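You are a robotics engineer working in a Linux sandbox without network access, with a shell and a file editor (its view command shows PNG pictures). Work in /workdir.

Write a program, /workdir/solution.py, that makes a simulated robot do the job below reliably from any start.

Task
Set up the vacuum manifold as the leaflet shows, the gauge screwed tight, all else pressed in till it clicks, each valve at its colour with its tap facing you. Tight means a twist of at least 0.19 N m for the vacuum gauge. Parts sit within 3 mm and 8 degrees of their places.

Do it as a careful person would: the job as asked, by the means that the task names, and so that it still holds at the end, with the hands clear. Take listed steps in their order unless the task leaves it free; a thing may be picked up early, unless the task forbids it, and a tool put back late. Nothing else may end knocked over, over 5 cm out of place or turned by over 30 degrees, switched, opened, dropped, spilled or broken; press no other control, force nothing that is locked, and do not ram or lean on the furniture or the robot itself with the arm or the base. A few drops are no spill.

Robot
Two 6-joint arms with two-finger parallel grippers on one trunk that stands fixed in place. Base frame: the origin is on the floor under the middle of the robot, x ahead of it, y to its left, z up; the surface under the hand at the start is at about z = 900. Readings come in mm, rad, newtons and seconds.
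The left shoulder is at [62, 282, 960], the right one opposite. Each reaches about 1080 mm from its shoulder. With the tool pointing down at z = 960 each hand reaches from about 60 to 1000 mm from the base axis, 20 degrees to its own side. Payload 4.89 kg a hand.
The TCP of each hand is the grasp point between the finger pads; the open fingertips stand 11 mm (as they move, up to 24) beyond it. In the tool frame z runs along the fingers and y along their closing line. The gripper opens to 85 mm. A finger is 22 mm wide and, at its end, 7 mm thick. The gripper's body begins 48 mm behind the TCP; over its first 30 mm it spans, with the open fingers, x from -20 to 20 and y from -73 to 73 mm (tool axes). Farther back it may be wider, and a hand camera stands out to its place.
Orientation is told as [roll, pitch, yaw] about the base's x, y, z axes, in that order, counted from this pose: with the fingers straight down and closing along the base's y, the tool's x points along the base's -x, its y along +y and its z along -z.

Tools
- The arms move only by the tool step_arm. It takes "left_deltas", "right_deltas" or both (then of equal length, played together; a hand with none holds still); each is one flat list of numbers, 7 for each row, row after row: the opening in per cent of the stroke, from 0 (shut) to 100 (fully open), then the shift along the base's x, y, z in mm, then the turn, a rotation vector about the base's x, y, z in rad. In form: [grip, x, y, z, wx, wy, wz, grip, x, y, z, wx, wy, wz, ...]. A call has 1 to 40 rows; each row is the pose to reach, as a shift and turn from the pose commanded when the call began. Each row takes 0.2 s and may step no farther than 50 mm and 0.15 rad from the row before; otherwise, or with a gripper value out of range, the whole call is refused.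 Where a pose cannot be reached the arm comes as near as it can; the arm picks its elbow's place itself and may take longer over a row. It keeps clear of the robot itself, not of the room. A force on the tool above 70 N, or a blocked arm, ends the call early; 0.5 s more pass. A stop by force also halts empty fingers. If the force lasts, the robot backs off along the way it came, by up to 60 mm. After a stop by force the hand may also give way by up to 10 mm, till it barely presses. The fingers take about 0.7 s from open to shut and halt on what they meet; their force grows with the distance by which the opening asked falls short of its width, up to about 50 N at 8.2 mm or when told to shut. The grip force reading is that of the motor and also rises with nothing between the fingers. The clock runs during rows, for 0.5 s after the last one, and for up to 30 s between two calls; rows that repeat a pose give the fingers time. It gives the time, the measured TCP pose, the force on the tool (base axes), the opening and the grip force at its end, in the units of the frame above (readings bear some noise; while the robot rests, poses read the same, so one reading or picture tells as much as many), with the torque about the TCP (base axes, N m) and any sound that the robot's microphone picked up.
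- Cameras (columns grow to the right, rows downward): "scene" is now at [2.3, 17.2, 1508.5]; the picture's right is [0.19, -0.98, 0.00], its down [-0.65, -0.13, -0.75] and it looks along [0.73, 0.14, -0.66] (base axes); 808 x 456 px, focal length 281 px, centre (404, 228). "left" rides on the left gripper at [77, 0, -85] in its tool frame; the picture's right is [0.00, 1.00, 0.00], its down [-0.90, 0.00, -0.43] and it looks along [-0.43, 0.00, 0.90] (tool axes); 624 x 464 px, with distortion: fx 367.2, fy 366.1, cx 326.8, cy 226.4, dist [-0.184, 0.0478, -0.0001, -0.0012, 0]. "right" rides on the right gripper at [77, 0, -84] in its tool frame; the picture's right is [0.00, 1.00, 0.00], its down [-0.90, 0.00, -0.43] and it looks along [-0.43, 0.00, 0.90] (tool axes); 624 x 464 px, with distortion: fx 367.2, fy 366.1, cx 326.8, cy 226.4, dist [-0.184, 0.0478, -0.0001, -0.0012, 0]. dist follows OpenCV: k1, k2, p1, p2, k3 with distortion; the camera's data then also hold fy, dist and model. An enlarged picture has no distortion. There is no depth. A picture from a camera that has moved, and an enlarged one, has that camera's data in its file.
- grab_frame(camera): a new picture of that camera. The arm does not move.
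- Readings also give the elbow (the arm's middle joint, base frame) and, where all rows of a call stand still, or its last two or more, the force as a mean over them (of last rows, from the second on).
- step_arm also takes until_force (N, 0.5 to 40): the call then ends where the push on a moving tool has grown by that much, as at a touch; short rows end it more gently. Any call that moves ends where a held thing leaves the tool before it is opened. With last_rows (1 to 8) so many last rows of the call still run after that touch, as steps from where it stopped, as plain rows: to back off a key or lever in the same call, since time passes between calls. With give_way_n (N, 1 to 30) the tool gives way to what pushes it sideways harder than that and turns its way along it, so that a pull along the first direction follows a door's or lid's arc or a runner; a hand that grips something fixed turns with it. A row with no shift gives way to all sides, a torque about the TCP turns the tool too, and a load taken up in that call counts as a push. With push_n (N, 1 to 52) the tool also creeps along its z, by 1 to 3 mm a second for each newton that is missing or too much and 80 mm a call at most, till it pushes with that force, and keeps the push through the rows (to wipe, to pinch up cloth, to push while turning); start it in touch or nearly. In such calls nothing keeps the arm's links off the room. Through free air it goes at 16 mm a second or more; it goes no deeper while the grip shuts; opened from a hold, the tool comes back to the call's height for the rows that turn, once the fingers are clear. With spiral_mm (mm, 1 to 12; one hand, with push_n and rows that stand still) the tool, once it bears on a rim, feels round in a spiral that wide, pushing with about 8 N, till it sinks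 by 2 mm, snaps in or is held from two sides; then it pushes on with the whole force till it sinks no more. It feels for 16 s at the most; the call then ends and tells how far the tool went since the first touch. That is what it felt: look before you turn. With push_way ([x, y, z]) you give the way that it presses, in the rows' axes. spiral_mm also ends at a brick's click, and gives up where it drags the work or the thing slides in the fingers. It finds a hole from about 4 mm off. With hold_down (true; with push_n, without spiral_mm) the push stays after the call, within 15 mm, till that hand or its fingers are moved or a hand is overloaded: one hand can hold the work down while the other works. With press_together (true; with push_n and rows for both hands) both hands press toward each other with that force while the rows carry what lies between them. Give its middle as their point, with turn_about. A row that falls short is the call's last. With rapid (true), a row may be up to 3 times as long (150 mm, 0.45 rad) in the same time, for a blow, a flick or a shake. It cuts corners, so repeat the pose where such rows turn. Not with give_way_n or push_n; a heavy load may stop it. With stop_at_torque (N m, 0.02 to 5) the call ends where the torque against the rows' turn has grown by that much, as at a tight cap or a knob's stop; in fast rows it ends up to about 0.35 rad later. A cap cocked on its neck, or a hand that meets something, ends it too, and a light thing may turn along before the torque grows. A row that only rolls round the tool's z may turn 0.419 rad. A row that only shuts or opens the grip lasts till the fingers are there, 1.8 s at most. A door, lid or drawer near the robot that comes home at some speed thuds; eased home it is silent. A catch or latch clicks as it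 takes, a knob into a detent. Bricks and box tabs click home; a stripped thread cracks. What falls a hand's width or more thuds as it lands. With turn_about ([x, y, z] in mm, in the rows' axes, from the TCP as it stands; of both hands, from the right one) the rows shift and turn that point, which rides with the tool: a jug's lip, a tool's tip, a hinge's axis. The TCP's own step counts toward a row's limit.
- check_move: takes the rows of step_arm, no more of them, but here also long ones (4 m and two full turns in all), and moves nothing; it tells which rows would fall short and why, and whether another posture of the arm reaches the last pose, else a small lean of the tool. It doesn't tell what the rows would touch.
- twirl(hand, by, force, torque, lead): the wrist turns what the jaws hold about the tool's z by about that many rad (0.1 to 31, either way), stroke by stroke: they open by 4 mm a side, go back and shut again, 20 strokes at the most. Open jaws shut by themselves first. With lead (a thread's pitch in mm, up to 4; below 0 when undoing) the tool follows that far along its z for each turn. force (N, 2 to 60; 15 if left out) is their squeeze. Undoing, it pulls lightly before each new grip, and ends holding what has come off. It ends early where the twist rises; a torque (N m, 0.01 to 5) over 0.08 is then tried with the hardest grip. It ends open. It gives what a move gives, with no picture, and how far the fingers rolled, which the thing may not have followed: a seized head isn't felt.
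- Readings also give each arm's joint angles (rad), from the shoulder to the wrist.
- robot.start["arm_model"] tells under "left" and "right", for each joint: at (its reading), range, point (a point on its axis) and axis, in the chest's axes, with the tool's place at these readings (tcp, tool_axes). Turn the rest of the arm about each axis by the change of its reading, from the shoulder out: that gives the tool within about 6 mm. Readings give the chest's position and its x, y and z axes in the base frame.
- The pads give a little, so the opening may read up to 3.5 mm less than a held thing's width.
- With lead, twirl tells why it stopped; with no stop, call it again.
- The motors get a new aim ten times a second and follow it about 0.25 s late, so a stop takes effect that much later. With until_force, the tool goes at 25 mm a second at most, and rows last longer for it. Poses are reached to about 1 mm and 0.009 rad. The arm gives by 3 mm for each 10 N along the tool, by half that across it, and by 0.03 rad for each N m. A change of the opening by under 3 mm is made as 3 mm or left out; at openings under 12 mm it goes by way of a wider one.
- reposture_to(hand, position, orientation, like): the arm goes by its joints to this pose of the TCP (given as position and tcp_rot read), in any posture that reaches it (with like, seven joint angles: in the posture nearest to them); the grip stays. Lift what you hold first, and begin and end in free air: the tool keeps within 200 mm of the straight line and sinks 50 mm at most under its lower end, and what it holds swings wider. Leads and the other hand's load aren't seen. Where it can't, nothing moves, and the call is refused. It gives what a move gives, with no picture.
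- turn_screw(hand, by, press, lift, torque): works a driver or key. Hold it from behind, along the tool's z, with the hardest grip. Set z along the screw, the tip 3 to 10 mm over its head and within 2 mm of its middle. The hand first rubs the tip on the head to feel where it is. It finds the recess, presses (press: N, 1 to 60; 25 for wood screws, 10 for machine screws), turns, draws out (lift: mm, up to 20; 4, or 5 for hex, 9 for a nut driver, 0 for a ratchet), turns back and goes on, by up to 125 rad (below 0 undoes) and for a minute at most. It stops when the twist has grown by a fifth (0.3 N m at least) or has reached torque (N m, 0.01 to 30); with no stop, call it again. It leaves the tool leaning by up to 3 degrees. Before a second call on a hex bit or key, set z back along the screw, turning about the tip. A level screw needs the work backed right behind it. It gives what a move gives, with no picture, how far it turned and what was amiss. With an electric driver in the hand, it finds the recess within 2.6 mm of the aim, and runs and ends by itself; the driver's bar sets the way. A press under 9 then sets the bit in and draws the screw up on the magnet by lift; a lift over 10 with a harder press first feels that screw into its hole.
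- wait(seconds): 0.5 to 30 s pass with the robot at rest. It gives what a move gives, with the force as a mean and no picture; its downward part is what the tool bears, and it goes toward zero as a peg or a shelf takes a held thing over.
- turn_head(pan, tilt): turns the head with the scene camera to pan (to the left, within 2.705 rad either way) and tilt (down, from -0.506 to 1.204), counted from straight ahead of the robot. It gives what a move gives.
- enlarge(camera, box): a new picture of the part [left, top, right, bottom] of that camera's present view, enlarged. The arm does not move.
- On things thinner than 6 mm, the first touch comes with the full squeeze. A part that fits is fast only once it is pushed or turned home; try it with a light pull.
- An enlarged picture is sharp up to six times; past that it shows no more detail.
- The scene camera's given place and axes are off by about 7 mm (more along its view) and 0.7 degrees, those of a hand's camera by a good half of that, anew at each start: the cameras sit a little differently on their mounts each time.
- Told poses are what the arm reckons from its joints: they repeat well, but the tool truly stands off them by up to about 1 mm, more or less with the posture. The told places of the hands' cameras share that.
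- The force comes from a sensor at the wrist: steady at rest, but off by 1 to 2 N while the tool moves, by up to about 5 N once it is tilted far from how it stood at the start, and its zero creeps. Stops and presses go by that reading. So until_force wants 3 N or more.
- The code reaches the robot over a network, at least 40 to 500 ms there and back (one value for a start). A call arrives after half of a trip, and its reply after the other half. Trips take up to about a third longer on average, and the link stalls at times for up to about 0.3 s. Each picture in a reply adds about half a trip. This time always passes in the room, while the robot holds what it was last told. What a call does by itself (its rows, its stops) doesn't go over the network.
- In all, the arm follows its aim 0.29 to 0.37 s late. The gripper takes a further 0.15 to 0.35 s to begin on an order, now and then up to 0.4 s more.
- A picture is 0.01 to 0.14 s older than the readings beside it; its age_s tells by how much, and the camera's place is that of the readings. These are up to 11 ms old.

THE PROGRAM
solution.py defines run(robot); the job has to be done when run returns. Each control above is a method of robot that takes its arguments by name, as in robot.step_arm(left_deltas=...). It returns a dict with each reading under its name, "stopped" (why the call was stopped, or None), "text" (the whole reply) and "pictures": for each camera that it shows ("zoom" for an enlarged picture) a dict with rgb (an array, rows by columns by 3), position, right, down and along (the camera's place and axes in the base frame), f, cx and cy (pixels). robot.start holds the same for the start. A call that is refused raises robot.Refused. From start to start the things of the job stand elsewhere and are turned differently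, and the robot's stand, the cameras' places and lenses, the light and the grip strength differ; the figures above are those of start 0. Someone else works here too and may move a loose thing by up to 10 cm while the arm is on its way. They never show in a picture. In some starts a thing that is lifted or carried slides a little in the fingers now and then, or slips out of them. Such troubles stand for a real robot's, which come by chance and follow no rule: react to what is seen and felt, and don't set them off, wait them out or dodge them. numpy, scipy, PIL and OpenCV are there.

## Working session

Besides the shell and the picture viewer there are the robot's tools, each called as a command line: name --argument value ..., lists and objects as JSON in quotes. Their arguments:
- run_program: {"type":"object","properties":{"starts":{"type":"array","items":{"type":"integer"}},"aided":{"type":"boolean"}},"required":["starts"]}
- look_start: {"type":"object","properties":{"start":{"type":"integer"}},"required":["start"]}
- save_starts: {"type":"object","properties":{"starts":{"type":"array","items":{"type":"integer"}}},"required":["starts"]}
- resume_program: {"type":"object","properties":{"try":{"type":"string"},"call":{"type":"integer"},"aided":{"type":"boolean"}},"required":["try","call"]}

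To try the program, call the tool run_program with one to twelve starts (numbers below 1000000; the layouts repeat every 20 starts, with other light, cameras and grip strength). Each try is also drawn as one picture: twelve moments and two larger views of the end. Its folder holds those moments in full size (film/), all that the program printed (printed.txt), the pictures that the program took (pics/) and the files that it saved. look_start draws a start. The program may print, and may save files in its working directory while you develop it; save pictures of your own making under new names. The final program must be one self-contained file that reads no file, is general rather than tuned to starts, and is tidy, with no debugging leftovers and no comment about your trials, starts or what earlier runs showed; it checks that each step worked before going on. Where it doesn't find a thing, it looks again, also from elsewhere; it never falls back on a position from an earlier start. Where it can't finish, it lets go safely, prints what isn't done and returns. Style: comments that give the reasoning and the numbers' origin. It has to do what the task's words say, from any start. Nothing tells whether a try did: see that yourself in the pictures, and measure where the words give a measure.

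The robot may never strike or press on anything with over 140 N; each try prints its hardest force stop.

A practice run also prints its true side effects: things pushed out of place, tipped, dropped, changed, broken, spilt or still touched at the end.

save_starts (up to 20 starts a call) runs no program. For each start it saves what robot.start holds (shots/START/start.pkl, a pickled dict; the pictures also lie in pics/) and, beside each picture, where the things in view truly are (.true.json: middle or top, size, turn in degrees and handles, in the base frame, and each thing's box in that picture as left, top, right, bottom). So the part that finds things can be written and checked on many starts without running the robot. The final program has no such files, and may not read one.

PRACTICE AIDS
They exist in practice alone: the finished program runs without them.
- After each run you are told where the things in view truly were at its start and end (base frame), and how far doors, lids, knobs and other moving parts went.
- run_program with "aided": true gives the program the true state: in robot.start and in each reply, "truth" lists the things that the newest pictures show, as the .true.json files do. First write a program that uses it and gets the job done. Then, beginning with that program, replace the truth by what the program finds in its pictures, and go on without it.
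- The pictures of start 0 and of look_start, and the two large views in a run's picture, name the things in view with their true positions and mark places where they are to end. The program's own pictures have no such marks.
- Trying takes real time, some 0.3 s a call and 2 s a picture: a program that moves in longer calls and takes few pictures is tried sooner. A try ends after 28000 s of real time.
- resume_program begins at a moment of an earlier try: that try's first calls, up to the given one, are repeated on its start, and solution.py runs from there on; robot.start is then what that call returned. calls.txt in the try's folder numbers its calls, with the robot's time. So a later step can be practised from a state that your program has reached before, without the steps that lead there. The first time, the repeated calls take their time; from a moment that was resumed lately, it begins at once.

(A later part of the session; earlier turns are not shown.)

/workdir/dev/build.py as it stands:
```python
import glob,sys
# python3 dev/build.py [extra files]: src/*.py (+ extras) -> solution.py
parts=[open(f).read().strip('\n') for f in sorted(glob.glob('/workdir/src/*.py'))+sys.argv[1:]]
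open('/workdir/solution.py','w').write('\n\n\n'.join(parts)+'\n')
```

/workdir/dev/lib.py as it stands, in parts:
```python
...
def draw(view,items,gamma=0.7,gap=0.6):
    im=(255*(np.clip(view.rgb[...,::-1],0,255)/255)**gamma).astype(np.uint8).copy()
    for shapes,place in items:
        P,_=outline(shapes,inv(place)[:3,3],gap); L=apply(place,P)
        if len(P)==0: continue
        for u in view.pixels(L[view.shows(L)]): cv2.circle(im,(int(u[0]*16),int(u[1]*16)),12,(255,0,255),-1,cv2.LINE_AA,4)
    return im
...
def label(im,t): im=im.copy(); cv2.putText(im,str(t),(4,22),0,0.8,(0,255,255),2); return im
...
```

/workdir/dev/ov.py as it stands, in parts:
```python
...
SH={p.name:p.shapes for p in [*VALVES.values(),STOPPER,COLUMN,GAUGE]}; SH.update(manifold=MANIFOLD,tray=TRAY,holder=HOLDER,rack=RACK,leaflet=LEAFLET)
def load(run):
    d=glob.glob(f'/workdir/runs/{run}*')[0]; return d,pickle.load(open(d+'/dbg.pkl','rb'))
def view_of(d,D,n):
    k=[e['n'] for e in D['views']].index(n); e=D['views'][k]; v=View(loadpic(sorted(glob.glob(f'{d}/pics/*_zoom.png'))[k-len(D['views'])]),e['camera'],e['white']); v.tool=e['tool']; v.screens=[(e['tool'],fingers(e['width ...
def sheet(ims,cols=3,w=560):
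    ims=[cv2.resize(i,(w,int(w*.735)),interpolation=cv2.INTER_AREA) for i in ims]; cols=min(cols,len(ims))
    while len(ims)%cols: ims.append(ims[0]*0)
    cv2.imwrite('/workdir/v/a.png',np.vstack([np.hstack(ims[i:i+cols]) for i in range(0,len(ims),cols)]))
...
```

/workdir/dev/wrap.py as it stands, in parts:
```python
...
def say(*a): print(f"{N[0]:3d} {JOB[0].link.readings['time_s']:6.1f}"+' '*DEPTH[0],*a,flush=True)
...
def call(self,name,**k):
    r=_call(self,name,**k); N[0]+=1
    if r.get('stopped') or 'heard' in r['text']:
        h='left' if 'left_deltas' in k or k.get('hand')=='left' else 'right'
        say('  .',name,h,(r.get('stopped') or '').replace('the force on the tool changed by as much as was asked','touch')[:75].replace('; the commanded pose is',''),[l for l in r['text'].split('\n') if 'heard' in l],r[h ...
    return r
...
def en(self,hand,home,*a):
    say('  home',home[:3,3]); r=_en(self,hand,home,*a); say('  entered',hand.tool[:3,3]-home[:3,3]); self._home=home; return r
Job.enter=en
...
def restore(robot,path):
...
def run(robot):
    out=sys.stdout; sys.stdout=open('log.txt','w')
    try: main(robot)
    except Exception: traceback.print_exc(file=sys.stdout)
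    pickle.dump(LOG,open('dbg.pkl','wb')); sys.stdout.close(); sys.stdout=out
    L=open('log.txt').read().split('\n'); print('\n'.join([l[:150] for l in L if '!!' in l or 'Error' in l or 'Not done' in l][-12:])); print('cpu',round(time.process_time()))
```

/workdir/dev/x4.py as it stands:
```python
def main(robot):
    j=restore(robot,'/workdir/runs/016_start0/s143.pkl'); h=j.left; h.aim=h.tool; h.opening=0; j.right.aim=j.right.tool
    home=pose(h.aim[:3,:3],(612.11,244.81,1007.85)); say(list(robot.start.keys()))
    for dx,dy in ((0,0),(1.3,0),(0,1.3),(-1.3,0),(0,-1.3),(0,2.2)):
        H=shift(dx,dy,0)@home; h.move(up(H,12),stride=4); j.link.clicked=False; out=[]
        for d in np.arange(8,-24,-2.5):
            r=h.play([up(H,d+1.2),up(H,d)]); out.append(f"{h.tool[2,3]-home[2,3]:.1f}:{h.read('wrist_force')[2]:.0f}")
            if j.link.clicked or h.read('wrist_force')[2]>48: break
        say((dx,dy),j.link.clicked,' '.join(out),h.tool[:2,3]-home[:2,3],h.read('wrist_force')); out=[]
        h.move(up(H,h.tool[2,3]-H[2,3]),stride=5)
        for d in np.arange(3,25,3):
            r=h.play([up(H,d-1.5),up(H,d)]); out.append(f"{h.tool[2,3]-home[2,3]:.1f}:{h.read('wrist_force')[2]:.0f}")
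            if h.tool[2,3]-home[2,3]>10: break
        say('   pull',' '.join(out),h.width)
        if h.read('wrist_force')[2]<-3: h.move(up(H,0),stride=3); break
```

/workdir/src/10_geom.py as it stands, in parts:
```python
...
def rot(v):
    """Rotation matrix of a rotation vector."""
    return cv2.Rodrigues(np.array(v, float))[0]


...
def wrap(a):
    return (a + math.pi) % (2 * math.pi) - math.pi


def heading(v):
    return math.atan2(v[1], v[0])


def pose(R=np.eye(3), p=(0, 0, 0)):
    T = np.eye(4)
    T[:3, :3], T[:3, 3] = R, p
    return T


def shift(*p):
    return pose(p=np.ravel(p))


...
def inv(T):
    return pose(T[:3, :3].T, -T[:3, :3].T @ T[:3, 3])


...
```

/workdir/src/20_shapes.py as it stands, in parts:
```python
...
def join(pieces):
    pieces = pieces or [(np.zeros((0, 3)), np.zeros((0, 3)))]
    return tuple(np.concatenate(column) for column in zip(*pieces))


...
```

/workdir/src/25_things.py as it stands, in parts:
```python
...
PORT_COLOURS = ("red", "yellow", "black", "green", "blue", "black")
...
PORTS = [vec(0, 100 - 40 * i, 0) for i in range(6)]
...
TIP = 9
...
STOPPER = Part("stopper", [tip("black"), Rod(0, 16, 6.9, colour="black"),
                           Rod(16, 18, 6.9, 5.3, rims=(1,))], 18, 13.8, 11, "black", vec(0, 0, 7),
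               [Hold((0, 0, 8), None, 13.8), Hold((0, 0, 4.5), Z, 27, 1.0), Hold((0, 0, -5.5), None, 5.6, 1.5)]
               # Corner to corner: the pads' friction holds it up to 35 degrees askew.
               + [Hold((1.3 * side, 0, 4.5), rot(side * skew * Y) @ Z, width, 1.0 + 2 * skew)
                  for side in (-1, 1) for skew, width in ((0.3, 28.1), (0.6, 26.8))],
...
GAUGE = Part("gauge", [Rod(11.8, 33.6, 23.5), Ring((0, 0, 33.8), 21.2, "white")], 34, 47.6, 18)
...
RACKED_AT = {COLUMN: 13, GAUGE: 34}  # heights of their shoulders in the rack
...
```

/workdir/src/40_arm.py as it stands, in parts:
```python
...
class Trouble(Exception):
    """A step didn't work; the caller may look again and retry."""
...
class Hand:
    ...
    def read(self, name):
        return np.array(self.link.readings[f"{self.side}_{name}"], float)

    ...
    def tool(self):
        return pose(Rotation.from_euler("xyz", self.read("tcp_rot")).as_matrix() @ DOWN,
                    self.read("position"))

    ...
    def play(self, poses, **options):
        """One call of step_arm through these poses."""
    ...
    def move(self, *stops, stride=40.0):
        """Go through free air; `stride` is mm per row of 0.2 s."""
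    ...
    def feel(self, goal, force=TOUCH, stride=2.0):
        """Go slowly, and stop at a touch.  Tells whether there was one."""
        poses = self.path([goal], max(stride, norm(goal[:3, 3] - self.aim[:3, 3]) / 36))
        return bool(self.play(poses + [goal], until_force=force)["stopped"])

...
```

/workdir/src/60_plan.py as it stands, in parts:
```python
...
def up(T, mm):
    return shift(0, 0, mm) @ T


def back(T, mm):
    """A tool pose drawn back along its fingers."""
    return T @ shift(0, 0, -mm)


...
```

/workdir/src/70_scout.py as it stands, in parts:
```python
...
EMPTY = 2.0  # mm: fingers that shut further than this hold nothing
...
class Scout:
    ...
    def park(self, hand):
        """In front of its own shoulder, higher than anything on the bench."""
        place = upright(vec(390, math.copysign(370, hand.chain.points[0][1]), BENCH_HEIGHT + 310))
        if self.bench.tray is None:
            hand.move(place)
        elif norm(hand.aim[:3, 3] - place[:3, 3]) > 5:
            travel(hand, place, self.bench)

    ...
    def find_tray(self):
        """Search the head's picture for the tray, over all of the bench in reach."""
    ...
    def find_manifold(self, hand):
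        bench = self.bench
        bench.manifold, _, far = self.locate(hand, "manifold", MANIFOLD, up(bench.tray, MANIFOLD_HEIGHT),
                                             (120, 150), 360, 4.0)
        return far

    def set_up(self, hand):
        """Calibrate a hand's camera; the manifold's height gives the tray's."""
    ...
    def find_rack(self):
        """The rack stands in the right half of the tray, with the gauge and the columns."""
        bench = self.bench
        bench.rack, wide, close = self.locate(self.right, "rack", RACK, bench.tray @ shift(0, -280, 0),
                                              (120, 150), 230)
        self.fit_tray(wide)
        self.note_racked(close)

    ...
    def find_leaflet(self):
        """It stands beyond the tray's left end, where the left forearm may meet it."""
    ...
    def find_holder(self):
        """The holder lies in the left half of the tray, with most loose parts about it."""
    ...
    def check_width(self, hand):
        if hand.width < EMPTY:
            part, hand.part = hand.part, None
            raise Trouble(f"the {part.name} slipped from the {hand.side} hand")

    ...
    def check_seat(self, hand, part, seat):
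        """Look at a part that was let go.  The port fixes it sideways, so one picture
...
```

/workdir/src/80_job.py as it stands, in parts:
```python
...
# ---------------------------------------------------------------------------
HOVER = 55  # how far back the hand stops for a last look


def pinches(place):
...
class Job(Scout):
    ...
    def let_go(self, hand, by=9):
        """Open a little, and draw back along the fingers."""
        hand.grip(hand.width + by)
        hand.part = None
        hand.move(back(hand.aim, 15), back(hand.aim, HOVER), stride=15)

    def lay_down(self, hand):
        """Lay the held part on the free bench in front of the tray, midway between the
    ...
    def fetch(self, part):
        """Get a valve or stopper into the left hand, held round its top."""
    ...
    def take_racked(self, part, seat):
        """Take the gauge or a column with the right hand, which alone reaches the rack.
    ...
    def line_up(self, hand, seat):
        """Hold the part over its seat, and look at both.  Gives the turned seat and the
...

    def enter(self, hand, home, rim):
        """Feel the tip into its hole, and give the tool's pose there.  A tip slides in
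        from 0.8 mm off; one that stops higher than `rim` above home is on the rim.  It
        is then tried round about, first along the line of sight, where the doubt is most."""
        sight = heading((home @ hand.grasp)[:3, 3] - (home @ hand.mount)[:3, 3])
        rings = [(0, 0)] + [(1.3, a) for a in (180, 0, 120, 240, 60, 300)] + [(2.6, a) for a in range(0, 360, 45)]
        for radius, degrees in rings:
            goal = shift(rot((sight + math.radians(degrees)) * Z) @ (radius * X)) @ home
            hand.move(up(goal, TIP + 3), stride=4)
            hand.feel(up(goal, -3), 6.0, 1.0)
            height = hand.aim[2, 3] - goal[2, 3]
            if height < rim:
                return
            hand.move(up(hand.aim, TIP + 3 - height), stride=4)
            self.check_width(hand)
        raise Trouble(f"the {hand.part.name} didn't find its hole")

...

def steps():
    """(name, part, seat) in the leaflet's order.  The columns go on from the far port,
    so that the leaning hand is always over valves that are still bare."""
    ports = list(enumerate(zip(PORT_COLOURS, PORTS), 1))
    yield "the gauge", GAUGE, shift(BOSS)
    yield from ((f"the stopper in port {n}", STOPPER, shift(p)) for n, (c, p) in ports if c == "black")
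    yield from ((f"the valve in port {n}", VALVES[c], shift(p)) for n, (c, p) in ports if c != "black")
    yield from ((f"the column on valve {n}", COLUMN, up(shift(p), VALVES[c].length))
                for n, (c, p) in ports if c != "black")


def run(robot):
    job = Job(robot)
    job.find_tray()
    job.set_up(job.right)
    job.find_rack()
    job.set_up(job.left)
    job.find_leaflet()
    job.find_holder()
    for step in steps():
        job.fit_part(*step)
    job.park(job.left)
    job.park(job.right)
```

View /workdir/runs/017_start0/film.png

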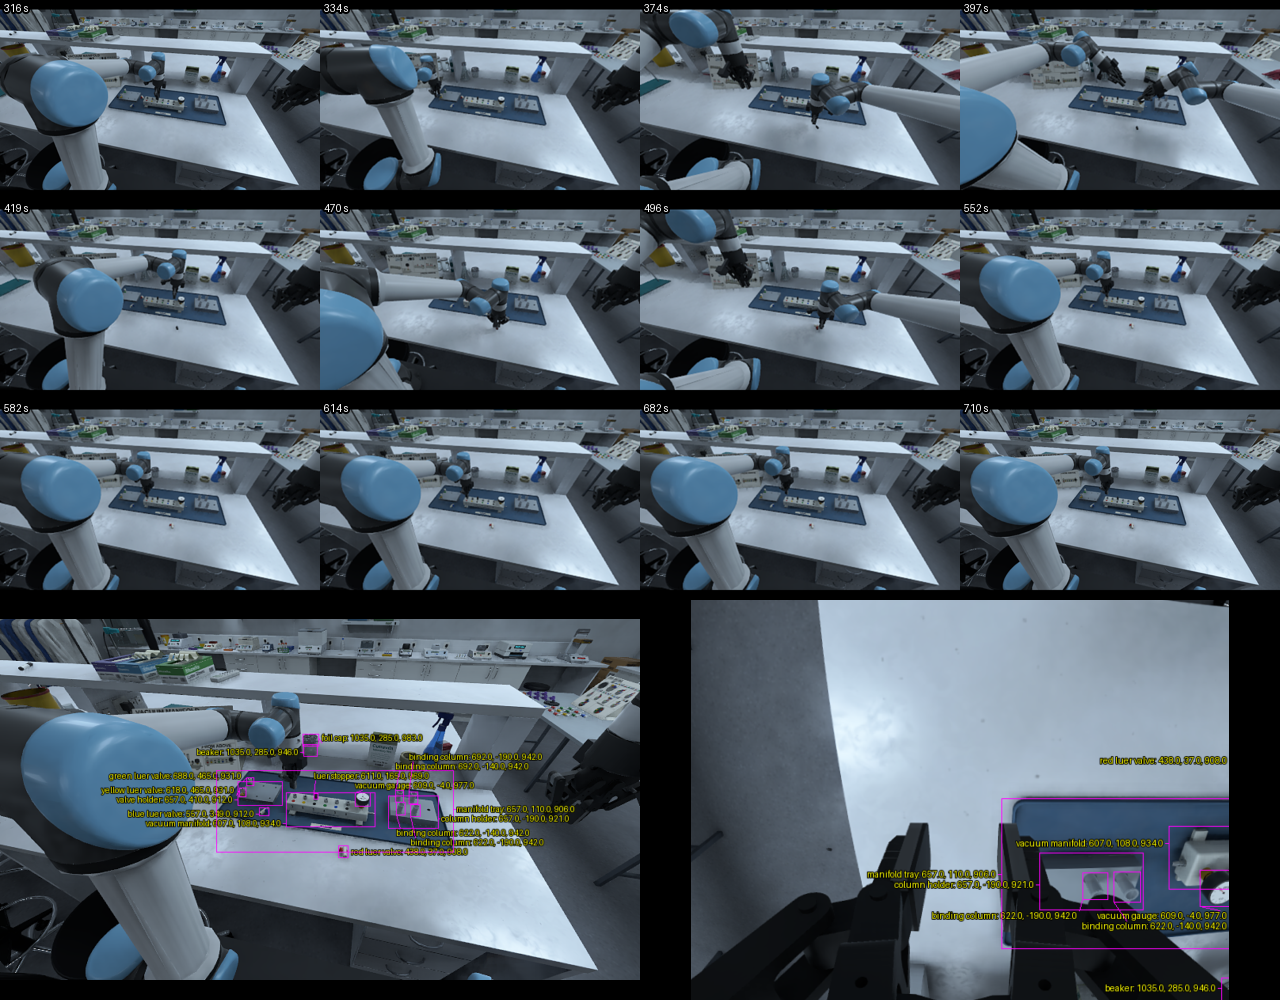

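```bash
cd /workdir && python3 - <<'EOF'
s=open('dev/x4.py').read()
s=s.replace("""    j=restore(robot,'/workdir/runs/016_start0/s143.pkl'); h=j.left; h.aim=h.tool; h.opening=0; j.right.aim=j.right.tool
    home=pose(h.aim[:3,:3],(612.11,244.81,1007.85)); say(list(robot.start.keys()))
""","""    j=Job(robot); h=j.left; j.find_tray(); j.park(j.right); j.set_up(h); j.find_holder()
    p=[p for p,T in j.bench.loose if T[2,2]>0.9 and p is not STOPPER][0]; j.fetch(p); seat,home=j.line_up(h,shift(PORTS[PORT_COLOURS.index(p.colour)]))
""")
open('dev/x4.py','w').write(s)
EOF
python3 dev/build.py dev/wrap.py dev/x4.py
```

```text
(no output)
```

run_program --starts '[0]'

```text
start 0: the program ran to its end; ended at 108 s after 52 calls; force stops 0; side effects: vac valve yellow is still touched; picture: runs/018_start0/film.png
truly, at the start (base frame, mm): vacuum gauge middle [657.0, -248.0, 950.0], turned -90.0 degrees; luer stopper middle [635.0, 515.0, 911.0], turned 25.0 degrees; luer stopper middle [709.0, 73.0, 911.0], turned -106.0 degrees; red luer valve middle [661.0, 306.0, 912.0], turned -45.0 degrees; yellow luer valve middle [617.0, 465.0, 931.0], turned -90.0 degrees; green luer valve middle [687.0, 465.0, 931.0], turned -90.0 degrees; blue luer valve middle [557.0, 349.0, 912.0], turned 72.0 degrees; binding column middle [622.0, -140.0, 942.0], turned -90.0 degrees; binding column middle [622.0, -190.0, 942.0], turned -90.0 degrees; binding column middle [692.0, -140.0, 942.0], turned -90.0 degrees; binding column middle [692.0, -190.0, 942.0], turned -90.0 degrees; vacuum manifold middle [607.0, 108.0, 934.0], turned -90.0 degrees; valve holder middle [657.0, 410.0, 912.0], turned -90.0 degrees; manifold tray middle [657.0, 110.0, 906.0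], turned -90.0 degrees
truly, at the end (base frame, mm): vacuum gauge middle [657.0, -248.0, 950.0], turned -90.0 degrees; luer stopper middle [634.0, 516.0, 911.0], turned 120.0 degrees; luer stopper middle [707.0, 74.0, 911.0], turned 162.0 degrees; red luer valve middle [661.0, 306.0, 912.0], turned -45.0 degrees; yellow luer valve middle [606.0, 207.0, 976.0], turned -93.0 degrees; green luer valve middle [688.0, 465.0, 931.0], turned -90.0 degrees; blue luer valve middle [557.0, 349.0, 912.0], turned 72.0 degrees; binding column middle [622.0, -140.0, 942.0], turned -90.0 degrees; binding column middle [622.0, -190.0, 942.0], turned -90.0 degrees; binding column middle [692.0, -140.0, 942.0], turned -90.0 degrees; binding column middle [692.0, -190.0, 942.0], turned -90.0 degrees; vacuum manifold middle [607.0, 110.0, 934.0], turned -90.0 degrees; manifold tray middle [657.0, 110.0, 906.0], turned -90.0 degrees; valve holder middle [657.0, 410.0, 912.0], turned -90.0 degrees; conical flask middle [965.0, 375.0, 987.0], turned 95.0 degrees; column holder middle [657.0, -190.0, 921.0], turned -90.0 degrees

cpu 29
```

```bash
cd /workdir && cut -c1-300 $(ls -d runs/* | tail -1)/log.txt | grep -v "^  File\|^    " | tail -40
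```

```text
  1    3.4 set_up left
  6   10.8    cal 0.89 [ 0.33  4.81 -5.51] [0.15 0.08 0.16] [0. 0. 0.]
  6   10.8  find_manifold left
  9   15.0     fit locate manifold 0.63 [609.7  145.46 962.97] d [ 0.09 -0.19  0.71] [ 0.  0. -0.]
 11   19.8    cal 0.63 [ 0.52  3.93 -5.43] [-0.35 -0.    0.2 ] [611.81 145.13 963.51]
 11   19.8 find_holder
 14   23.7    fit locate holder 0.85 [658.09 410.33 903.78] d [ 0.47  0.   -0.53] [0.  0.  0.1]
 15   23.7    spot 0.78 red[665 303 911]t91
 16   23.7    spot 0.36 gre[827 696 910]t91
 17   23.7    spot 0.69 yel[623 465 931]t1
 17   23.7    spot 0.68 sto[636 515 911]t89
 18   23.7    spot 0.72 blu[560 354 912]t92
 20   23.7    spot 0.61 sto[710  73 911]t90
 21   23.7    spot 0.69 yel[623 465 931]t1
 21   23.7    spot 0.68 sto[636 515 911]t90
 23   23.7    spot 0.77 red[665 303 911]t91
 24   23.7    spot 0.36 gre[827 696 910]t91
 25   23.7    spot 0.77 red[665 303 911]t91
 25   23.7 fetch yellow valve
 25   23.7  seek yellow valve
 25   23.7  pick left yellow valve  
 25   23.7     grasp left c0.03 w14 lean1 yaw15 [622.88 465.37 963.23] 0.0s
 27   59.2     spot 0.70 yel[623 466 931]t1
 27   59.2     spot 0.67 sto[636 515 911]t90
 27   59.2     grasp left c0.00 w14 lean1 yaw15 [622.54 465.5  963.23] 0.0s
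 31   72.4     shut left 13.5 50.2 [ 0.5 -0.7  0.9]
 32   75.1 line_up left 
 35   80.3    fit check_load yellow valve 0.54 [611.72 205.06 981.85] d [-0.01  0.12 -0.7 ] [-0.1  0.4  0.3]
 35   80.3    load w13.5 [ 0.04 -0.04 43.74] axis [-0.  0. -1.] tap [ 0.97  0.25 -0.  ]
 36   80.3    fit check_manifold None 0.73 [611.81 145.2  963.76] d [0.   0.08 0.25] [-0.  -0.   0.1]
 46   97.5   . step_arm left  ['heard: snap'] [612.8, 205.2, 1007.1] [-2.1, 1.4, 26.9]
 46   97.5 (0, 0) True 8.4:2 7.7:5 7.0:9 6.1:13 5.7:19 4.7:20 4.3:24 3.9:28 -0.4:27 [1.08 0.04] [-2.1  1.4 26.9]
 51  105.6    pull 1.1:-6 3.6:-6 7.1:-6 10.5:-6 13.3
```

```bash
cd /workdir && python3 - <<'EOF'
def sub(p,a,b):
    s=open(p).read(); assert s.count(a)==1,(p,a,s.count(a)); open(p,'w').write(s.replace(a,b))
J='src/80_job.py'; s=open(J).read()
i=s.index('    def enter(self'); k=s.index('def steps():')
s=s[:i]+'''    def enter(self, hand, home, went_in):
        """Feel the tip into its hole.  The chamfer takes it from about 1.5 mm off; else
        it is tried round about, first along the line of sight, where the doubt is most."""
        sight = heading((home @ hand.grasp)[:3, 3] - (home @ hand.mount)[:3, 3])
        rings = [(0, 0)] + [(1.5, a) for a in (180, 0, 90, 270)] + [(2.8, a) for a in range(0, 360, 60)]
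        self.link.clicked = False
        for radius, degrees in rings:
            goal = shift(rot((sight + math.radians(degrees)) * Z) @ (radius * X)) @ home
            hand.move(up(goal, TIP + 3), stride=4)
            hand.feel(up(goal, -3), 6.0, 1.5)
            if went_in(hand, goal):
                return
            hand.move(up(goal, TIP + 3), stride=4)
            self.check_width(hand)
        raise Trouble(f"the {hand.part.name} didn't go into its hole")

    def press_home(self, hand, home):
        """Press till it clicks, and tell whether it did.  The arm gives way like a spring,
        about 1.8 N for each mm, so each step adds some 6 N; a push fit takes 45 N at most.
        A tip that hasn't sunk at all under half of that stands on the rim."""
        start, rest = hand.aim, hand.read("wrist_force")[2]
        for depth in np.arange(3.5, 45, 3.5):
            push, height = hand.read("wrist_force")[2] - rest, hand.tool[2, 3]
            on_rim = height > max(start[2, 3] - 0.8, home[2, 3] + TIP / 2)
            if self.link.clicked or push > (22 if on_rim else 50):
                break
            if hand.play([up(start, 1.75 - depth), up(start, -depth)])["stopped"]:
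                break
        hand.move(up(hand.aim, hand.tool[2, 3] - hand.aim[2, 3]), stride=5)
        return self.link.clicked

    def screw_tight(self, hand):
        """The thread has a pitch of 1 mm and takes about three turns.  0.25 N m is a
        third more than the job asks for, which covers the sensor's error."""
        for _ in range(6):
            reply = self.link.call("twirl", hand=hand.side, by=2 * math.pi, force=20, torque=0.25, lead=1.0)
            hand.aim, hand.opening, hand.part = hand.tool, hand.width, None
            if "twist" in (reply["stopped"] or ""):
                return hand.move(back(hand.aim, 15), back(hand.aim, HOVER), stride=15)
        raise Trouble("the gauge didn't come tight")

    def fit_part(self, name, part, seat):
        hand = self.right if part in RACKED_AT else self.left
        if hand.part is not part:
            if part in RACKED_AT:
                self.take_racked(part, seat)
            else:
                self.fetch(part)
        seat, home = self.line_up(hand, seat)
        if part is GAUGE:
            # Its thread meets the boss's 4 mm above home; the rim is at 9 mm.
            self.enter(hand, home, lambda hand, goal: hand.aim[2, 3] - goal[2, 3] < 6.5)
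            self.screw_tight(hand)
        else:
            self.enter(hand, home, self.press_home)
            self.let_go(hand)
        self.bench.fitted[name] = part, seat
        self.check_seat(hand, part, seat)

    def get_ready(self):
        self.find_tray()
        self.set_up(self.right)
        self.find_rack()
        self.set_up(self.left)
        self.find_leaflet()
        self.find_holder()

    def recover(self, keep):
        """Look at everything afresh, as it may have been moved, and lay down what the
        hands hold.  With `keep`, a part that is held round its top stays in the hand."""
        for hand in (self.left, self.right):
            hand.aim = hand.tool
            if hand.width < EMPTY:
                hand.part = None
        self.find_manifold(self.right if self.left.part else self.left)
        for hand in (self.left, self.right):
            if hand.part and not (keep and hand.grasp[2, 2] < -0.6):
                self.lay_down(hand)
        self.find_rack()
        self.find_holder()

    def persist(self, name, part, seat):
        """Fit a part, trying again where a step goes wrong."""
        for attempt in range(ATTEMPTS):
            try:
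                if attempt:
                    self.recover(keep=attempt % 2)
                if name not in self.bench.fitted:
                    self.fit_part(name, part, seat)
                return
            except Trouble as trouble:
                print(f"While fitting {name}: {trouble}.")
        raise Trouble(f"{name} couldn't be fitted")


'''+s[k:]
i=s.index('def run(robot):')
s=s[:i]+'''def run(robot):
    job = Job(robot)
    job.get_ready()
    for step in steps():
        job.persist(*step)
    job.park(job.left)
    job.park(job.right)
'''
s=s.replace("HOVER = 55  # how far back the hand stops for a last look\n","HOVER = 55  # how far back the hand stops for a last look\nATTEMPTS = 6\n")
open(J,'w').write(s)
sub('dev/wrap.py',"say('  entered',hand.tool[:3,3]-home[:3,3]);","say('  entered',hand.tool[:3,3]-home[:3,3],hand.read('wrist_force'));")
sub('dev/wrap.py',"L=open('log.txt').read().split('\\n'); print('\\n'.join([l[:150] for l in L if '!!' in l or 'Error' in l or 'Not done' in l][-12:]))","L=open('log.txt').read().split('\\n'); print('\\n'.join([l[:120] for l in L if '!!' in l or 'Error' in l or 'Not done' in l][-6:]))")
EOF
python3 dev/build.py dev/wrap.py
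```

```text
(no output)
```

run_program --starts '[40,51,53]'

```text
start 40: the program ran to its end; ended at 756 s after 333 calls; force stops 0; side effects: none; picture: runs/019_start40/film.png
truly, at the start (base frame, mm): vacuum gauge middle [657.0, -248.0, 950.0], turned -90.0 degrees; luer stopper middle [635.0, 515.0, 911.0], turned 25.0 degrees; luer stopper middle [709.0, 74.0, 911.0], turned -106.0 degrees; red luer valve middle [661.0, 306.0, 912.0], turned -45.0 degrees; yellow luer valve middle [617.0, 465.0, 931.0], turned -90.0 degrees; green luer valve middle [687.0, 465.0, 931.0], turned -90.0 degrees; blue luer valve middle [557.0, 350.0, 912.0], turned 72.0 degrees; binding column middle [622.0, -140.0, 942.0], turned -90.0 degrees; binding column middle [622.0, -190.0, 942.0], turned -90.0 degrees; binding column middle [692.0, -140.0, 942.0], turned -90.0 degrees; binding column middle [692.0, -190.0, 942.0], turned -90.0 degrees; vacuum manifold middle [607.0, 108.0, 934.0], turned -90.0 degrees; column holder middle [657.0, -190.0, 921.0], turned -90.0 degrees; manifold tray middle [657.0, 110.0, 906.0], turned -90.0 degrees
truly, at the end (base frame, mm): vacuum gauge middle [612.0, -4.0, 977.0], turned -83.0 degrees; luer stopper middle [611.0, 165.0, 969.0], turned -68.0 degrees; luer stopper middle [612.0, 45.0, 969.0], turned -116.0 degrees; red luer valve middle [607.0, 245.0, 976.0], turned -89.0 degrees; yellow luer valve middle [607.0, 205.0, 976.0], turned -90.0 degrees; green luer valve middle [607.0, 125.0, 976.0], turned -89.0 degrees; blue luer valve middle [607.0, 85.0, 976.0], turned -89.0 degrees; binding column middle [622.0, -140.0, 942.0], turned -90.0 degrees; binding column middle [622.0, -190.0, 942.0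], turned -90.0 degrees; binding column middle [692.0, -140.0, 942.0], turned -90.0 degrees; binding column middle [692.0, -190.0, 942.0], turned -90.0 degrees; vacuum manifold middle [607.0, 108.0, 934.0], turned -90.0 degrees; manifold tray middle [657.0, 110.0, 906.0], turned -90.0 degrees; column holder middle [657.0, -190.0, 921.0], turned -90.0 degrees
truly, parts that move: rear unit fourth drawer slides from 0 (shut) to 300 (open) mm: 0 at the start, 0 to 0 on the way, 0 at the end
287  682.4    !! the column isn't where it was
297  698.8   !! the manifold wasn't found
306  712.7   !! the manifold wasn't found
315  726.8   !! the manifold wasn't found
324  740.7   !! the manifold wasn't found
333  754.9   !! the manifold wasn't found
cpu 87

start 51: the program ran to its end; ended at 831 s after 390 calls; force stops 0; side effects: none; picture: runs/019_start51/film.png
truly, at the start (base frame, mm): vacuum gauge middle [757.0, -298.0, 950.0], turned -90.0 degrees; luer stopper middle [844.0, 402.0, 911.0], turned 49.0 degrees; luer stopper middle [798.0, 517.0, 907.0], turned 27.0 degrees; red luer valve middle [868.0, 313.0, 912.0], turned -149.0 degrees; yellow luer valve middle [717.0, 415.0, 931.0], turned -90.0 degrees; green luer valve middle [787.0, 415.0, 931.0], turned -90.0 degrees; blue luer valve middle [717.0, 360.0, 931.0], turned -90.0 degrees; binding column middle [722.0, -190.0, 942.0], turned -90.0 degrees; binding column middle [722.0, -240.0, 942.0], turned -90.0 degrees; binding column middle [792.0, -190.0, 942.0], turned -90.0 degrees; binding column middle [792.0, -240.0, 942.0], turned -90.0 degrees; column holder middle [757.0, -240.0, 921.0], turned -90.0 degrees; vacuum manifold middle [707.0, 58.0, 934.0], turned -90.0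 degrees
truly, at the end (base frame, mm): vacuum gauge middle [711.0, -55.0, 977.0], turned -85.0 degrees; luer stopper middle [712.0, 114.0, 969.0], turned -90.0 degrees; luer stopper middle [711.0, -6.0, 969.0], turned 108.0 degrees; red luer valve middle [708.0, 194.0, 976.0], turned -90.0 degrees; yellow luer valve middle [708.0, 154.0, 976.0], turned -90.0 degrees; green luer valve middle [708.0, 74.0, 977.0], turned -90.0 degrees; blue luer valve middle [707.0, 34.0, 976.0], turned -92.0 degrees; binding column middle [712.0, 74.0, 1023.0], turned -91.0 degrees; binding column middle [713.0, 194.0, 1022.0], turned -75.0 degrees; binding column middle [713.0, 154.0, 1022.0], turned -30.0 degrees; binding column middle [712.0, 34.0, 1022.0], turned -91.0 degrees
truly, parts that move: rear unit fourth drawer slides from 0 (shut) to 300 (open) mm: 0 at the start, 0 to 0 on the way, 0 at the end; film box flap turns from 0 (shut) to 120 (open) degrees: 16 at the start, 16 to 16 on the way, 16 at the end

cpu 95

start 53: the program ran to its end; ended at 1064 s after 502 calls; force stops 0; side effects: vac column4 is still touched; picture: runs/019_start53/film.png
truly, at the start (base frame, mm): vacuum gauge middle [857.0, -248.0, 950.0], turned -90.0 degrees; luer stopper middle [969.0, 200.0, 911.0], turned -9.0 degrees; luer stopper middle [737.0, 435.0, 911.0], turned 53.0 degrees; red luer valve middle [982.0, 395.0, 912.0], turned 134.0 degrees; yellow luer valve middle [831.0, 511.0, 915.0], turned -63.0 degrees; green luer valve middle [884.0, 562.0, 908.0], turned 91.0 degrees; blue luer valve middle [817.0, 410.0, 931.0], turned -90.0 degrees; binding column middle [822.0, -140.0, 942.0], turned -90.0 degrees; binding column middle [822.0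, -190.0, 942.0], turned -90.0 degrees; binding column middle [892.0, -140.0, 942.0], turned -90.0 degrees; binding column middle [892.0, -190.0, 942.0], turned -90.0 degrees; vacuum manifold middle [807.0, 108.0, 934.0], turned -90.0 degrees
truly, at the end (base frame, mm): vacuum gauge middle [810.0, -5.0, 977.0], turned -84.0 degrees; luer stopper middle [814.0, 164.0, 969.0], turned -79.0 degrees; luer stopper middle [811.0, 44.0, 969.0], turned -93.0 degrees; red luer valve middle [811.0, 244.0, 976.0], turned -90.0 degrees; yellow luer valve middle [810.0, 204.0, 976.0], turned -90.0 degrees; green luer valve middle [808.0, 124.0, 977.0], turned -91.0 degrees; blue luer valve middle [807.0, 84.0, 976.0], turned -91.0 degrees; binding column middle [822.0, -140.0, 942.0], turned -90.0 degrees; binding column middle [822.0, -190.0, 942.0], turned -90.0 degrees; binding column middle [892.0, -140.0, 942.0], turned -90.0 degrees; binding column middle [375.0, -370.0, 1179.0], turned -103.0 degrees; vacuum manifold middle [808.0, 107.0, 934.0], turned -91.0 degrees; manifold tray middle [857.0, 110.0, 906.0], turned -90.0 degrees; column holder middle [857.0, -190.0, 921.0], turned -90.0 degrees
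truly, parts that move: rear unit fourth drawer slides from 0 (shut) to 300 (open) mm: 0 at the start, 0 to 0 on the way, 0 at the end; film box flap turns from 0 (shut) to 120 (open) degrees: 16 at the start, 16 to 16 on the way, 16 at the end
456  994.7   !! the column doesn't sit as it should in the right hand
466 1012.3   !! the manifold wasn't found
475 1024.8   !! the manifold wasn't found
484 1037.2   !! the manifold wasn't found
493 1049.9   !! the manifold wasn't found
502 1062.5   !! the manifold wasn't found
cpu 159
```

```bash
cd /workdir && ls -d runs/* | tail -3
```

```text
runs/019_start40
runs/019_start51
runs/019_start53
```

```bash
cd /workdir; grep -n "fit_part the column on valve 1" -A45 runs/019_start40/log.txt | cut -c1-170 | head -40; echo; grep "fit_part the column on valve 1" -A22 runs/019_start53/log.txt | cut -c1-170
```

```text
220:284  673.8 fit_part the column on valve 1 column 
221-284  673.8  take_racked column 
222-284  673.8   seek column
223-284  673.8     grasp right c0.03 w18 lean10 yaw15 [ 620.07 -141.56  978.87] 0.0s
224-284  673.8     grasp right c0.03 w18 lean10 yaw15 [ 690.05 -141.71  978.66] 0.0s
225-284  673.8     grasp right c0.03 w18 lean10 yaw15 [ 690.01 -191.74  978.71] 0.0s
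226-284  673.8     grasp right c0.03 w18 lean10 yaw15 [ 619.98 -191.55  978.67] 0.0s
227-284  673.8     grasp right c0.03 w18 lean10 yaw15 [ 705.12 -273.13  978.32] 0.0s
228-284  673.8   pick right column  
229-284  673.8      grasp right c0.03 w18 lean10 yaw15 [ 705.12 -273.13  978.32] 0.0s
230-287  682.4      fit find_again column 0.02 [ 706.41 -272.39  916.08] d [-0.9   0.21 -0.04] [ 0. -0.  0.]
231-287  682.4    !! the column isn't where it was
232-While fitting the column on valve 1: the column isn't where it was.
233-287  682.4 recover
234-287  682.4  find_manifold left
235-291  689.1     fit locate manifold 0.33 [611.57 145.32 964.12] d [ 0.4  -0.5  -0.38] [-0.   0.  -0.3]
236-294  693.3     fit locate manifold 0.31 [611.88 144.2  963.92] d [-0.31  0.19 -0.74] [ 0.  -0.   0.3]
237-297  698.8     fit locate manifold 0.34 [611.26 145.43 963.54] d [-0.31 -0.68  0.89] [-0.  -0.  -0.3]
238-297  698.8   !! the manifold wasn't found
239-While fitting the column on valve 1: the manifold wasn't found.
240-297  698.8 recover
241-297  698.8  find_manifold left
242-300  703.0     fit locate manifold 0.32 [611.76 144.5  963.85] d [ 0.83  0.78 -0.19] [-0.   0.   0.1]
243-303  707.2     fit locate manifold 0.32 [612.1  144.36 963.96] d [-0.39 -0.08 -0.64] [ 0. -0.  0.]
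244-306  712.7     fit locate manifold 0.35 [611.31 145.17 963.16] d [-0.52 -0.88  1.47] [-0.  -0.  -0.2]
245-306  712.7   !! the manifold wasn't found
246-While fitting the column on valve 1: the manifold wasn't found.
247-306  712.7 recover
248-306  712.7  find_manifold left
249-309  716.9     fit locate manifold 0.33 [612.25 145.17 963.89] d [-0.35  0.24  0.35] [-0.   0.  -0.1]
250-312  721.3     fit locate manifold 0.32 [612.57 144.01 963.58] d [-0.46 -0.09 -0.88] [ 0.  -0.   0.1]
251-315  726.8     fit locate manifold 0.34 [611.28 145.41 963.55] d [-0.54 -0.11  0.05] [ 0.  -0.  -0.1]
252-315  726.8   !! the manifold wasn't found
253-While fitting the column on valve 1: the manifold wasn't found.
254-315  726.8 recover
255-315  726.8  find_manifold left
256-318  731.0     fit locate manifold 0.33 [611.82 145.05 964.13] d [-0.35  0.01  1.06] [-0.   0.  -0.4]
257-321  735.2     fit locate manifold 0.33 [612.3  144.08 963.84] d [-0.23  0.07 -1.  ] [ 0.  -0.   0.2]
258-324  740.7     fit locate manifold 0.34 [611.67 145.08 963.77] d [-0.29 -0.87  1.98] [ 0.  -0.  -0.2]
259-324  740.7   !! the manifold wasn't found

446  970.1 fit_part the column on valve 1 column 
446  970.1  take_racked column 
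446  970.1   seek column
446  970.1     grasp right c0.07 w18 lean38 yaw15 [ 814.17 -140.91  975.41] 0.0s
446  970.1     grasp right c0.07 w18 lean38 yaw15 [ 884.08 -191.05  975.35] 0.0s
446  970.1     grasp right c0.07 w18 lean38 yaw15 [ 814.27 -190.93  975.06] 0.0s
446  970.1     grasp right c0.07 w18 lean38 yaw-15 [ 892.25 -134.47  975.27] 0.0s
446  970.1   pick right column  
446  970.1      grasp right c0.07 w18 lean38 yaw15 [ 884.08 -191.05  975.35] 0.0s
449  980.4      fit find_again column 0.43 [ 891.98 -189.39  916.56] d [-0.35 -0.3   0.75] [0.1 0.  0. ]
449  980.4      grasp right c0.00 w18 lean38 yaw15 [ 883.75 -191.43  976.09] 0.0s
453  988.2      shut right 18.5 43.3 [ 1.  -0.6 -2.1]
454  990.6  line_up right 
456  994.7     fit check_load column 0.33 [ 819.19  249.85 1013.47] d [ 3.32  3.35 -0.56] [ 0.4 -0.2  0. ]
456  994.7   !! the column doesn't sit as it should in the right hand
While fitting the column on valve 1: the column doesn't sit as it should in the right hand.
456  994.7 recover
456  994.7  find_manifold left
460 1003.4     fit locate manifold 0.30 [813.89 145.03 963.22] d [-0.02 -0.43  0.4 ] [ 0.   0.  -0.4]
463 1007.2     fit locate manifold 0.28 [814.18 144.46 962.56] d [-0.62  0.46  0.69] [ 0.   0.  -0.2]
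466 1012.3     fit locate manifold 0.32 [812.83 144.78 963.59] d [-0.8  -0.51  1.07] [-0.   0.   0.2]
466 1012.3   !! the manifold wasn't found
While fitting the column on valve 1: the manifold wasn't found.
```

```bash
cd /workdir && grep -h "check_seat\|entered\|snap\|check_load\|check_manifold" runs/019_start51/log.txt | cut -c1-140; grep -c . runs/019_start51/log.txt
```

```text
 47   75.1     fit check_load gauge 0.68 [711.   -53.97 982.92] d [ 0.3  -0.36 -0.07] [ 0.  -0.1 -0. ]
 48   75.1     fit check_manifold None 0.87 [709.76  95.14 963.69] d [-1.24  0.01 -0.07] [-0.   0.   0.2]
 50   79.1    entered [-0.79 -0.49  4.65] [ 0.  -0.1  0.1]
 55  184.8    fit check_manifold None 0.86 [710.37  94.37 963.83] d [ 0.61 -0.77  0.14] [ 0.1  0.  -0.3]
 56  184.8    fit check_seat gauge 0.75 [709.95 -54.75 964.34] d [-0.09 -0.12  0.83] [-0.1  0.6  0.1]
 82  252.9      fit check_load stopper 0.59 [ 626.7    21.6  1069.69] d [ 0.01 -0.33  0.52] [-0.  -0.2  0.1]
 92  275.2     fit check_load stopper 0.64 [709.69 113.65 984.83] d [-0.36  0.34  1.75] [-2.2  0.3 -0. ]
 93  275.2     fit check_manifold None 0.73 [711.59  93.95 963.75] d [ 1.22 -0.42 -0.08] [-0.2  0.  -0.3]
100  284.9      . step_arm left  ['heard: snap'] [711.7, 113.4, 995.3] [-5.3, 5.0, 31.2]
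101  286.8    entered [0.35 0.48 1.06] [-1.5  3.2  0.6]
104  290.1    fit check_manifold manifold 0.75 [711.56  93.78 963.66] d [-0.03 -0.17 -0.09] [-0.1  0.1  0.1]
105  290.1    fit check_seat stopper 0.68 [711.66 114.19 964.79] d [-0.01  0.41  1.18] [-0.4  0.1 -0.2]
132  359.2      fit check_load stopper 0.57 [ 626.89   23.39 1069.33] d [0.3  0.27 0.1 ] [-0.5 -0.1  0.1]
142  381.2     fit check_load stopper 0.69 [710.52  -6.49 984.88] d [-0.02  0.41  1.92] [-2.   0.1 -0. ]
143  381.2     fit check_manifold manifold 0.76 [711.62  93.79 963.76] d [0.06 0.   0.1 ] [-0.   0.  -0.1]
150  390.7      . step_arm left  ['heard: snap'] [710.7, -6.2, 995.1] [-3.9, 5.3, 29.6]
151  392.6    entered [-0.01  0.83  0.83] [-1.4  3.4  2.2]
154  396.1    fit check_manifold manifold 0.65 [711.8   93.65 963.26] d [ 0.19 -0.14 -0.5 ] [ 0.  -0.  -0.1]
155  396.1    fit check_seat stopper 0.65 [710.96  -6.08 963.83] d [-0.04  0.27  0.37] [-0.1  0.1  0. ]
181  461.0      fit check_load red valve 0.75 [ 626.55   23.55 1069.6 ] d [0.06 0.22 0.04] [ 0.5 -0.1  0.5]
191  483.4     fit check_load red valve 0.53 [711.69 191.23 981.07] d [-0.39 -1.2  -0.66] [0.1 0.  0.9]
192  483.4     fit check_manifold manifold 0.76 [711.68  93.49 963.72] d [-0.13 -0.16  0.46] [-0.   0.   0.1]
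199  492.2      . step_arm left  ['heard: snap'] [712.4, 193.4, 1006.8] [-3.0, 3.3, 20.0]
200  493.7    entered [ 0.25 -0.42  0.5 ] [0.1 2.2 0.2]
203  497.1    fit check_manifold manifold 0.74 [711.79  93.42 963.4 ] d [ 0.11 -0.07 -0.32] [0.1 0.  0. ]
204  497.1    fit check_seat red valve 0.68 [712.36 193.53 963.87] d [-0.01  0.11  0.46] [0.5 0.2 0.1]
214  527.5     fit check_load yellow valve 0.58 [711.76 153.23 982.5 ] d [-0.48 -0.03  0.09] [-0.  -0.   0.8]
215  527.5     fit check_manifold manifold 0.72 [711.64  93.55 963.7 ] d [-0.14  0.13  0.3 ] [-0.   0.1 -0. ]
221  535.6      . step_arm left  ['heard: snap'] [711.9, 153.0, 1006.7] [-1.6, 0.7, 13.2]
222  537.1    entered [-0.02 -0.55 -0.34] [ 0.4 -0.3 -2.3]
225  540.4    fit check_manifold manifold 0.74 [711.61  93.08 962.93] d [-0.03 -0.47 -0.77] [-0.   0.1 -0.1]
226  540.4    fit check_seat yellow valve 0.66 [712.06 153.5  963.51] d [-0.04  0.41  0.64] [-0.   0.3 -0.8]
254  616.9      fit check_load green valve 0.75 [ 626.99   22.95 1069.52] d [0.29 0.11 0.07] [-0.  -0.8 -0.7]
265  644.0     fit check_load green valve 0.51 [710.78  73.88 982.13] d [-0.12  1.04 -0.6 ] [-0.2 -0.1 -1.5]
266  644.0     fit check_manifold manifold 0.77 [711.61  94.25 963.97] d [-0.01  1.17  1.05] [ 0.  0. -0.]
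272  652.2      . step_arm left  ['heard: snap'] [711.4, 73.9, 1009.1] [-2.1, 0.0, 17.0]
273  653.7    entered [ 0.07 -0.15  1.02] [ 0.5 -0.5  0.7]
276  656.8    fit check_manifold manifold 0.68 [711.55  94.31 964.28] d [-0.06  0.06  0.3 ] [-0.1 -0.   0.1]
277  656.8    fit check_seat green valve 0.73 [711.38  74.29 965.25] d [-0.03 -0.02  0.93] [0.2 0.3 0.9]
287  681.2     fit check_load blue valve 0.48 [710.61  34.29 984.39] d [-0.29 -0.14  0.24] [-0.  -0.2 -2. ]
288  681.2     fit check_manifold manifold 0.67 [711.8   94.4  963.54] d [ 0.25  0.09 -0.74] [ 0.1 -0.  -0. ]
294  689.5      . step_arm left  ['heard: snap'] [711.5, 34.3, 1007.4] [-1.2, 1.3, 12.7]
295  691.0    entered [ 0.06  0.38 -0.07] [ 0.5 -0.2  0.4]
298  694.5    fit check_manifold manifold 0.64 [711.74  94.29 963.43] d [-0.05 -0.11 -0.11] [ 0.  -0.  -0.1]
299  694.5    fit check_seat blue valve 0.72 [711.27  34.2  963.78] d [ 0.08 -0.09  0.41] [ 0.2 -0.1 -0.7]
310  718.0     fit check_load column 0.48 [ 708.27  195.26 1016.21] d [-3.65  0.29  1.06] [0.1 0.8 0. ]
311  718.0     fit check_manifold manifold 0.76 [711.45  93.46 963.49] d [-0.29 -0.83  0.06] [-0.2  0.1  0.3]
317  726.0      . step_arm right  ['heard: snap'] [707.4, 193.9, 1058.5] [-2.9, -0.7, 7.7]
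318  727.5    entered [-1.27  0.07  1.26] [-2.  -0.7 -0.1]
321  730.8    fit check_manifold manifold 0.71 [711.55  93.41 963.49] d [ 0.1  -0.05  0.  ] [-0.   0.1  0. ]
322  730.8    fit check_seat column 0.37 [711.75 193.13 996.58] d [-0.22 -0.36  1.34] [-0.3 -1.1  0. ]
331  747.6     fit check_load column 0.59 [ 711.59  152.17 1013.93] d [ 0.09 -0.63 -0.19] [-0.2  0.  -0. ]
332  747.6     fit check_manifold manifold 0.62 [711.    94.18 963.17] d [-0.55  0.77 -0.32] [ 0.1  0.1 -0. ]
336  754.2      . step_arm right  ['heard: snap'] [709.1, 152.1, 1059.1] [-1.4, -0.5, 10.0]
337  755.7    entered [-0.71 -0.66  1.26] [0.3 0.4 0. ]
340  759.0    fit check_manifold manifold 0.58 [711.46  93.99 962.9 ] d [ 0.46 -0.19 -0.26] [ 0.1  0.  -0.1]
341  759.0    fit check_seat column 0.62 [711.31 154.29 996.36] d [-0.62  0.33  1.41] [ 0.6 -0.1 -0.3]
351  777.0     fit check_load column 0.59 [ 712.44   74.15 1013.47] d [ 0.45  0.12 -0.61] [ 0.7 -0.2 -0. ]
352  777.0     fit check_manifold manifold 0.65 [711.08  94.02 963.29] d [-0.38  0.03  0.39] [ 0. -0. -0.]
354  781.4     . step_arm right stopped in row 10 (right hand): touch; the commanded pose now lies on the r ['heard: snap'] [711.8, 74.0, 10
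355  782.4    entered [ 0.23 -0.31  2.43] [ 0.5 -1.2 -3.6]
358  785.7    fit check_manifold manifold 0.64 [710.64  93.9  963.24] d [-0.44 -0.12 -0.05] [ 0. -0.  0.]
359  785.7    fit check_seat column 0.59 [710.4   73.92 998.11] d [-0.24  0.09  2.91] [ 0.2  0.5 -0. ]
369  804.2     fit check_load column 0.67 [ 708.     32.35 1016.49] d [-2.41 -2.06  1.28] [-1.   1.1  0. ]
370  804.2     fit check_manifold manifold 0.70 [710.71  94.33 963.56] d [0.07 0.43 0.31] [0.1 0.  0. ]
384  822.0      . step_arm right  ['heard: snap'] [710.6, 33.0, 1060.1] [-1.9, -1.7, 11.4]
385  823.4    entered [-1.09 -2.02  1.91] [-0.5 -1.3 -0.5]
388  826.7    fit check_manifold manifold 0.70 [710.98  94.63 963.44] d [ 0.27  0.3  -0.12] [0.  0.  0.1]
389  826.7    fit check_seat column 0.63 [710.54  34.68 997.01] d [-0.31  0.2   1.84] [0.5 0.7 0.2]
319
```

```bash
cd /workdir && grep "find_again column" runs/019_start5[13]/log.txt | cut -c1-150; python3 dev/ov.py 019_start51 raw 302 310 322 331 369 019_start53 449 456 019_start40 287 291 2>&1 | tail -2
```

```text
runs/019_start51/log.txt:302  702.7      fit find_again column 0.55 [ 721.52 -239.84  917.06] d [0.44 0.2  0.72] [ 0.1 -0.1 -0. ]
runs/019_start51/log.txt:324  734.7      fit find_again column 0.71 [ 790.85 -190.45  917.54] d [-0.45 -0.2   1.46] [-0.3  0.  -0. ]
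runs/019_start51/log.txt:343  762.4      fit find_again column 0.73 [ 721.3  -190.35  917.98] d [ 0.18 -0.11  1.51] [-0.1 -0.2  0. ]
runs/019_start51/log.txt:361  789.4      fit find_again column 0.76 [ 791.23 -240.52  917.81] d [-0.04 -0.27  1.59] [-0.1 -0.2  0. ]
runs/019_start53/log.txt:449  980.4      fit find_again column 0.43 [ 891.98 -189.39  916.56] d [-0.35 -0.3   0.75] [0.1 0.  0. ]
```

```bash
cd /workdir && python3 - <<'EOF'
import sys; sys.argv=['x']
exec(open('/workdir/dev/ov.py').read())
ims=[]
for r,ns in (('019_start51',(302,310,322,331,369,359)),('019_start53',(449,456)),('019_start40',(291,))):
    d,D=load(r)
    for n in ns:
        v=view_of(d,D,n); F=[f for f in D['fits'] if f['n']==n and f['name']]
        f=max(F,key=lambda f:f['score'])
        ims.append(label(draw(v,[(SH[f['name']],inv(f['camera'])@f['T'])],gap=2.5,gamma=1),f"{n} {f['who']} {f['score']:.2f}"))
sheet(ims,3,600)
EOF
```

```text
(no output)
```

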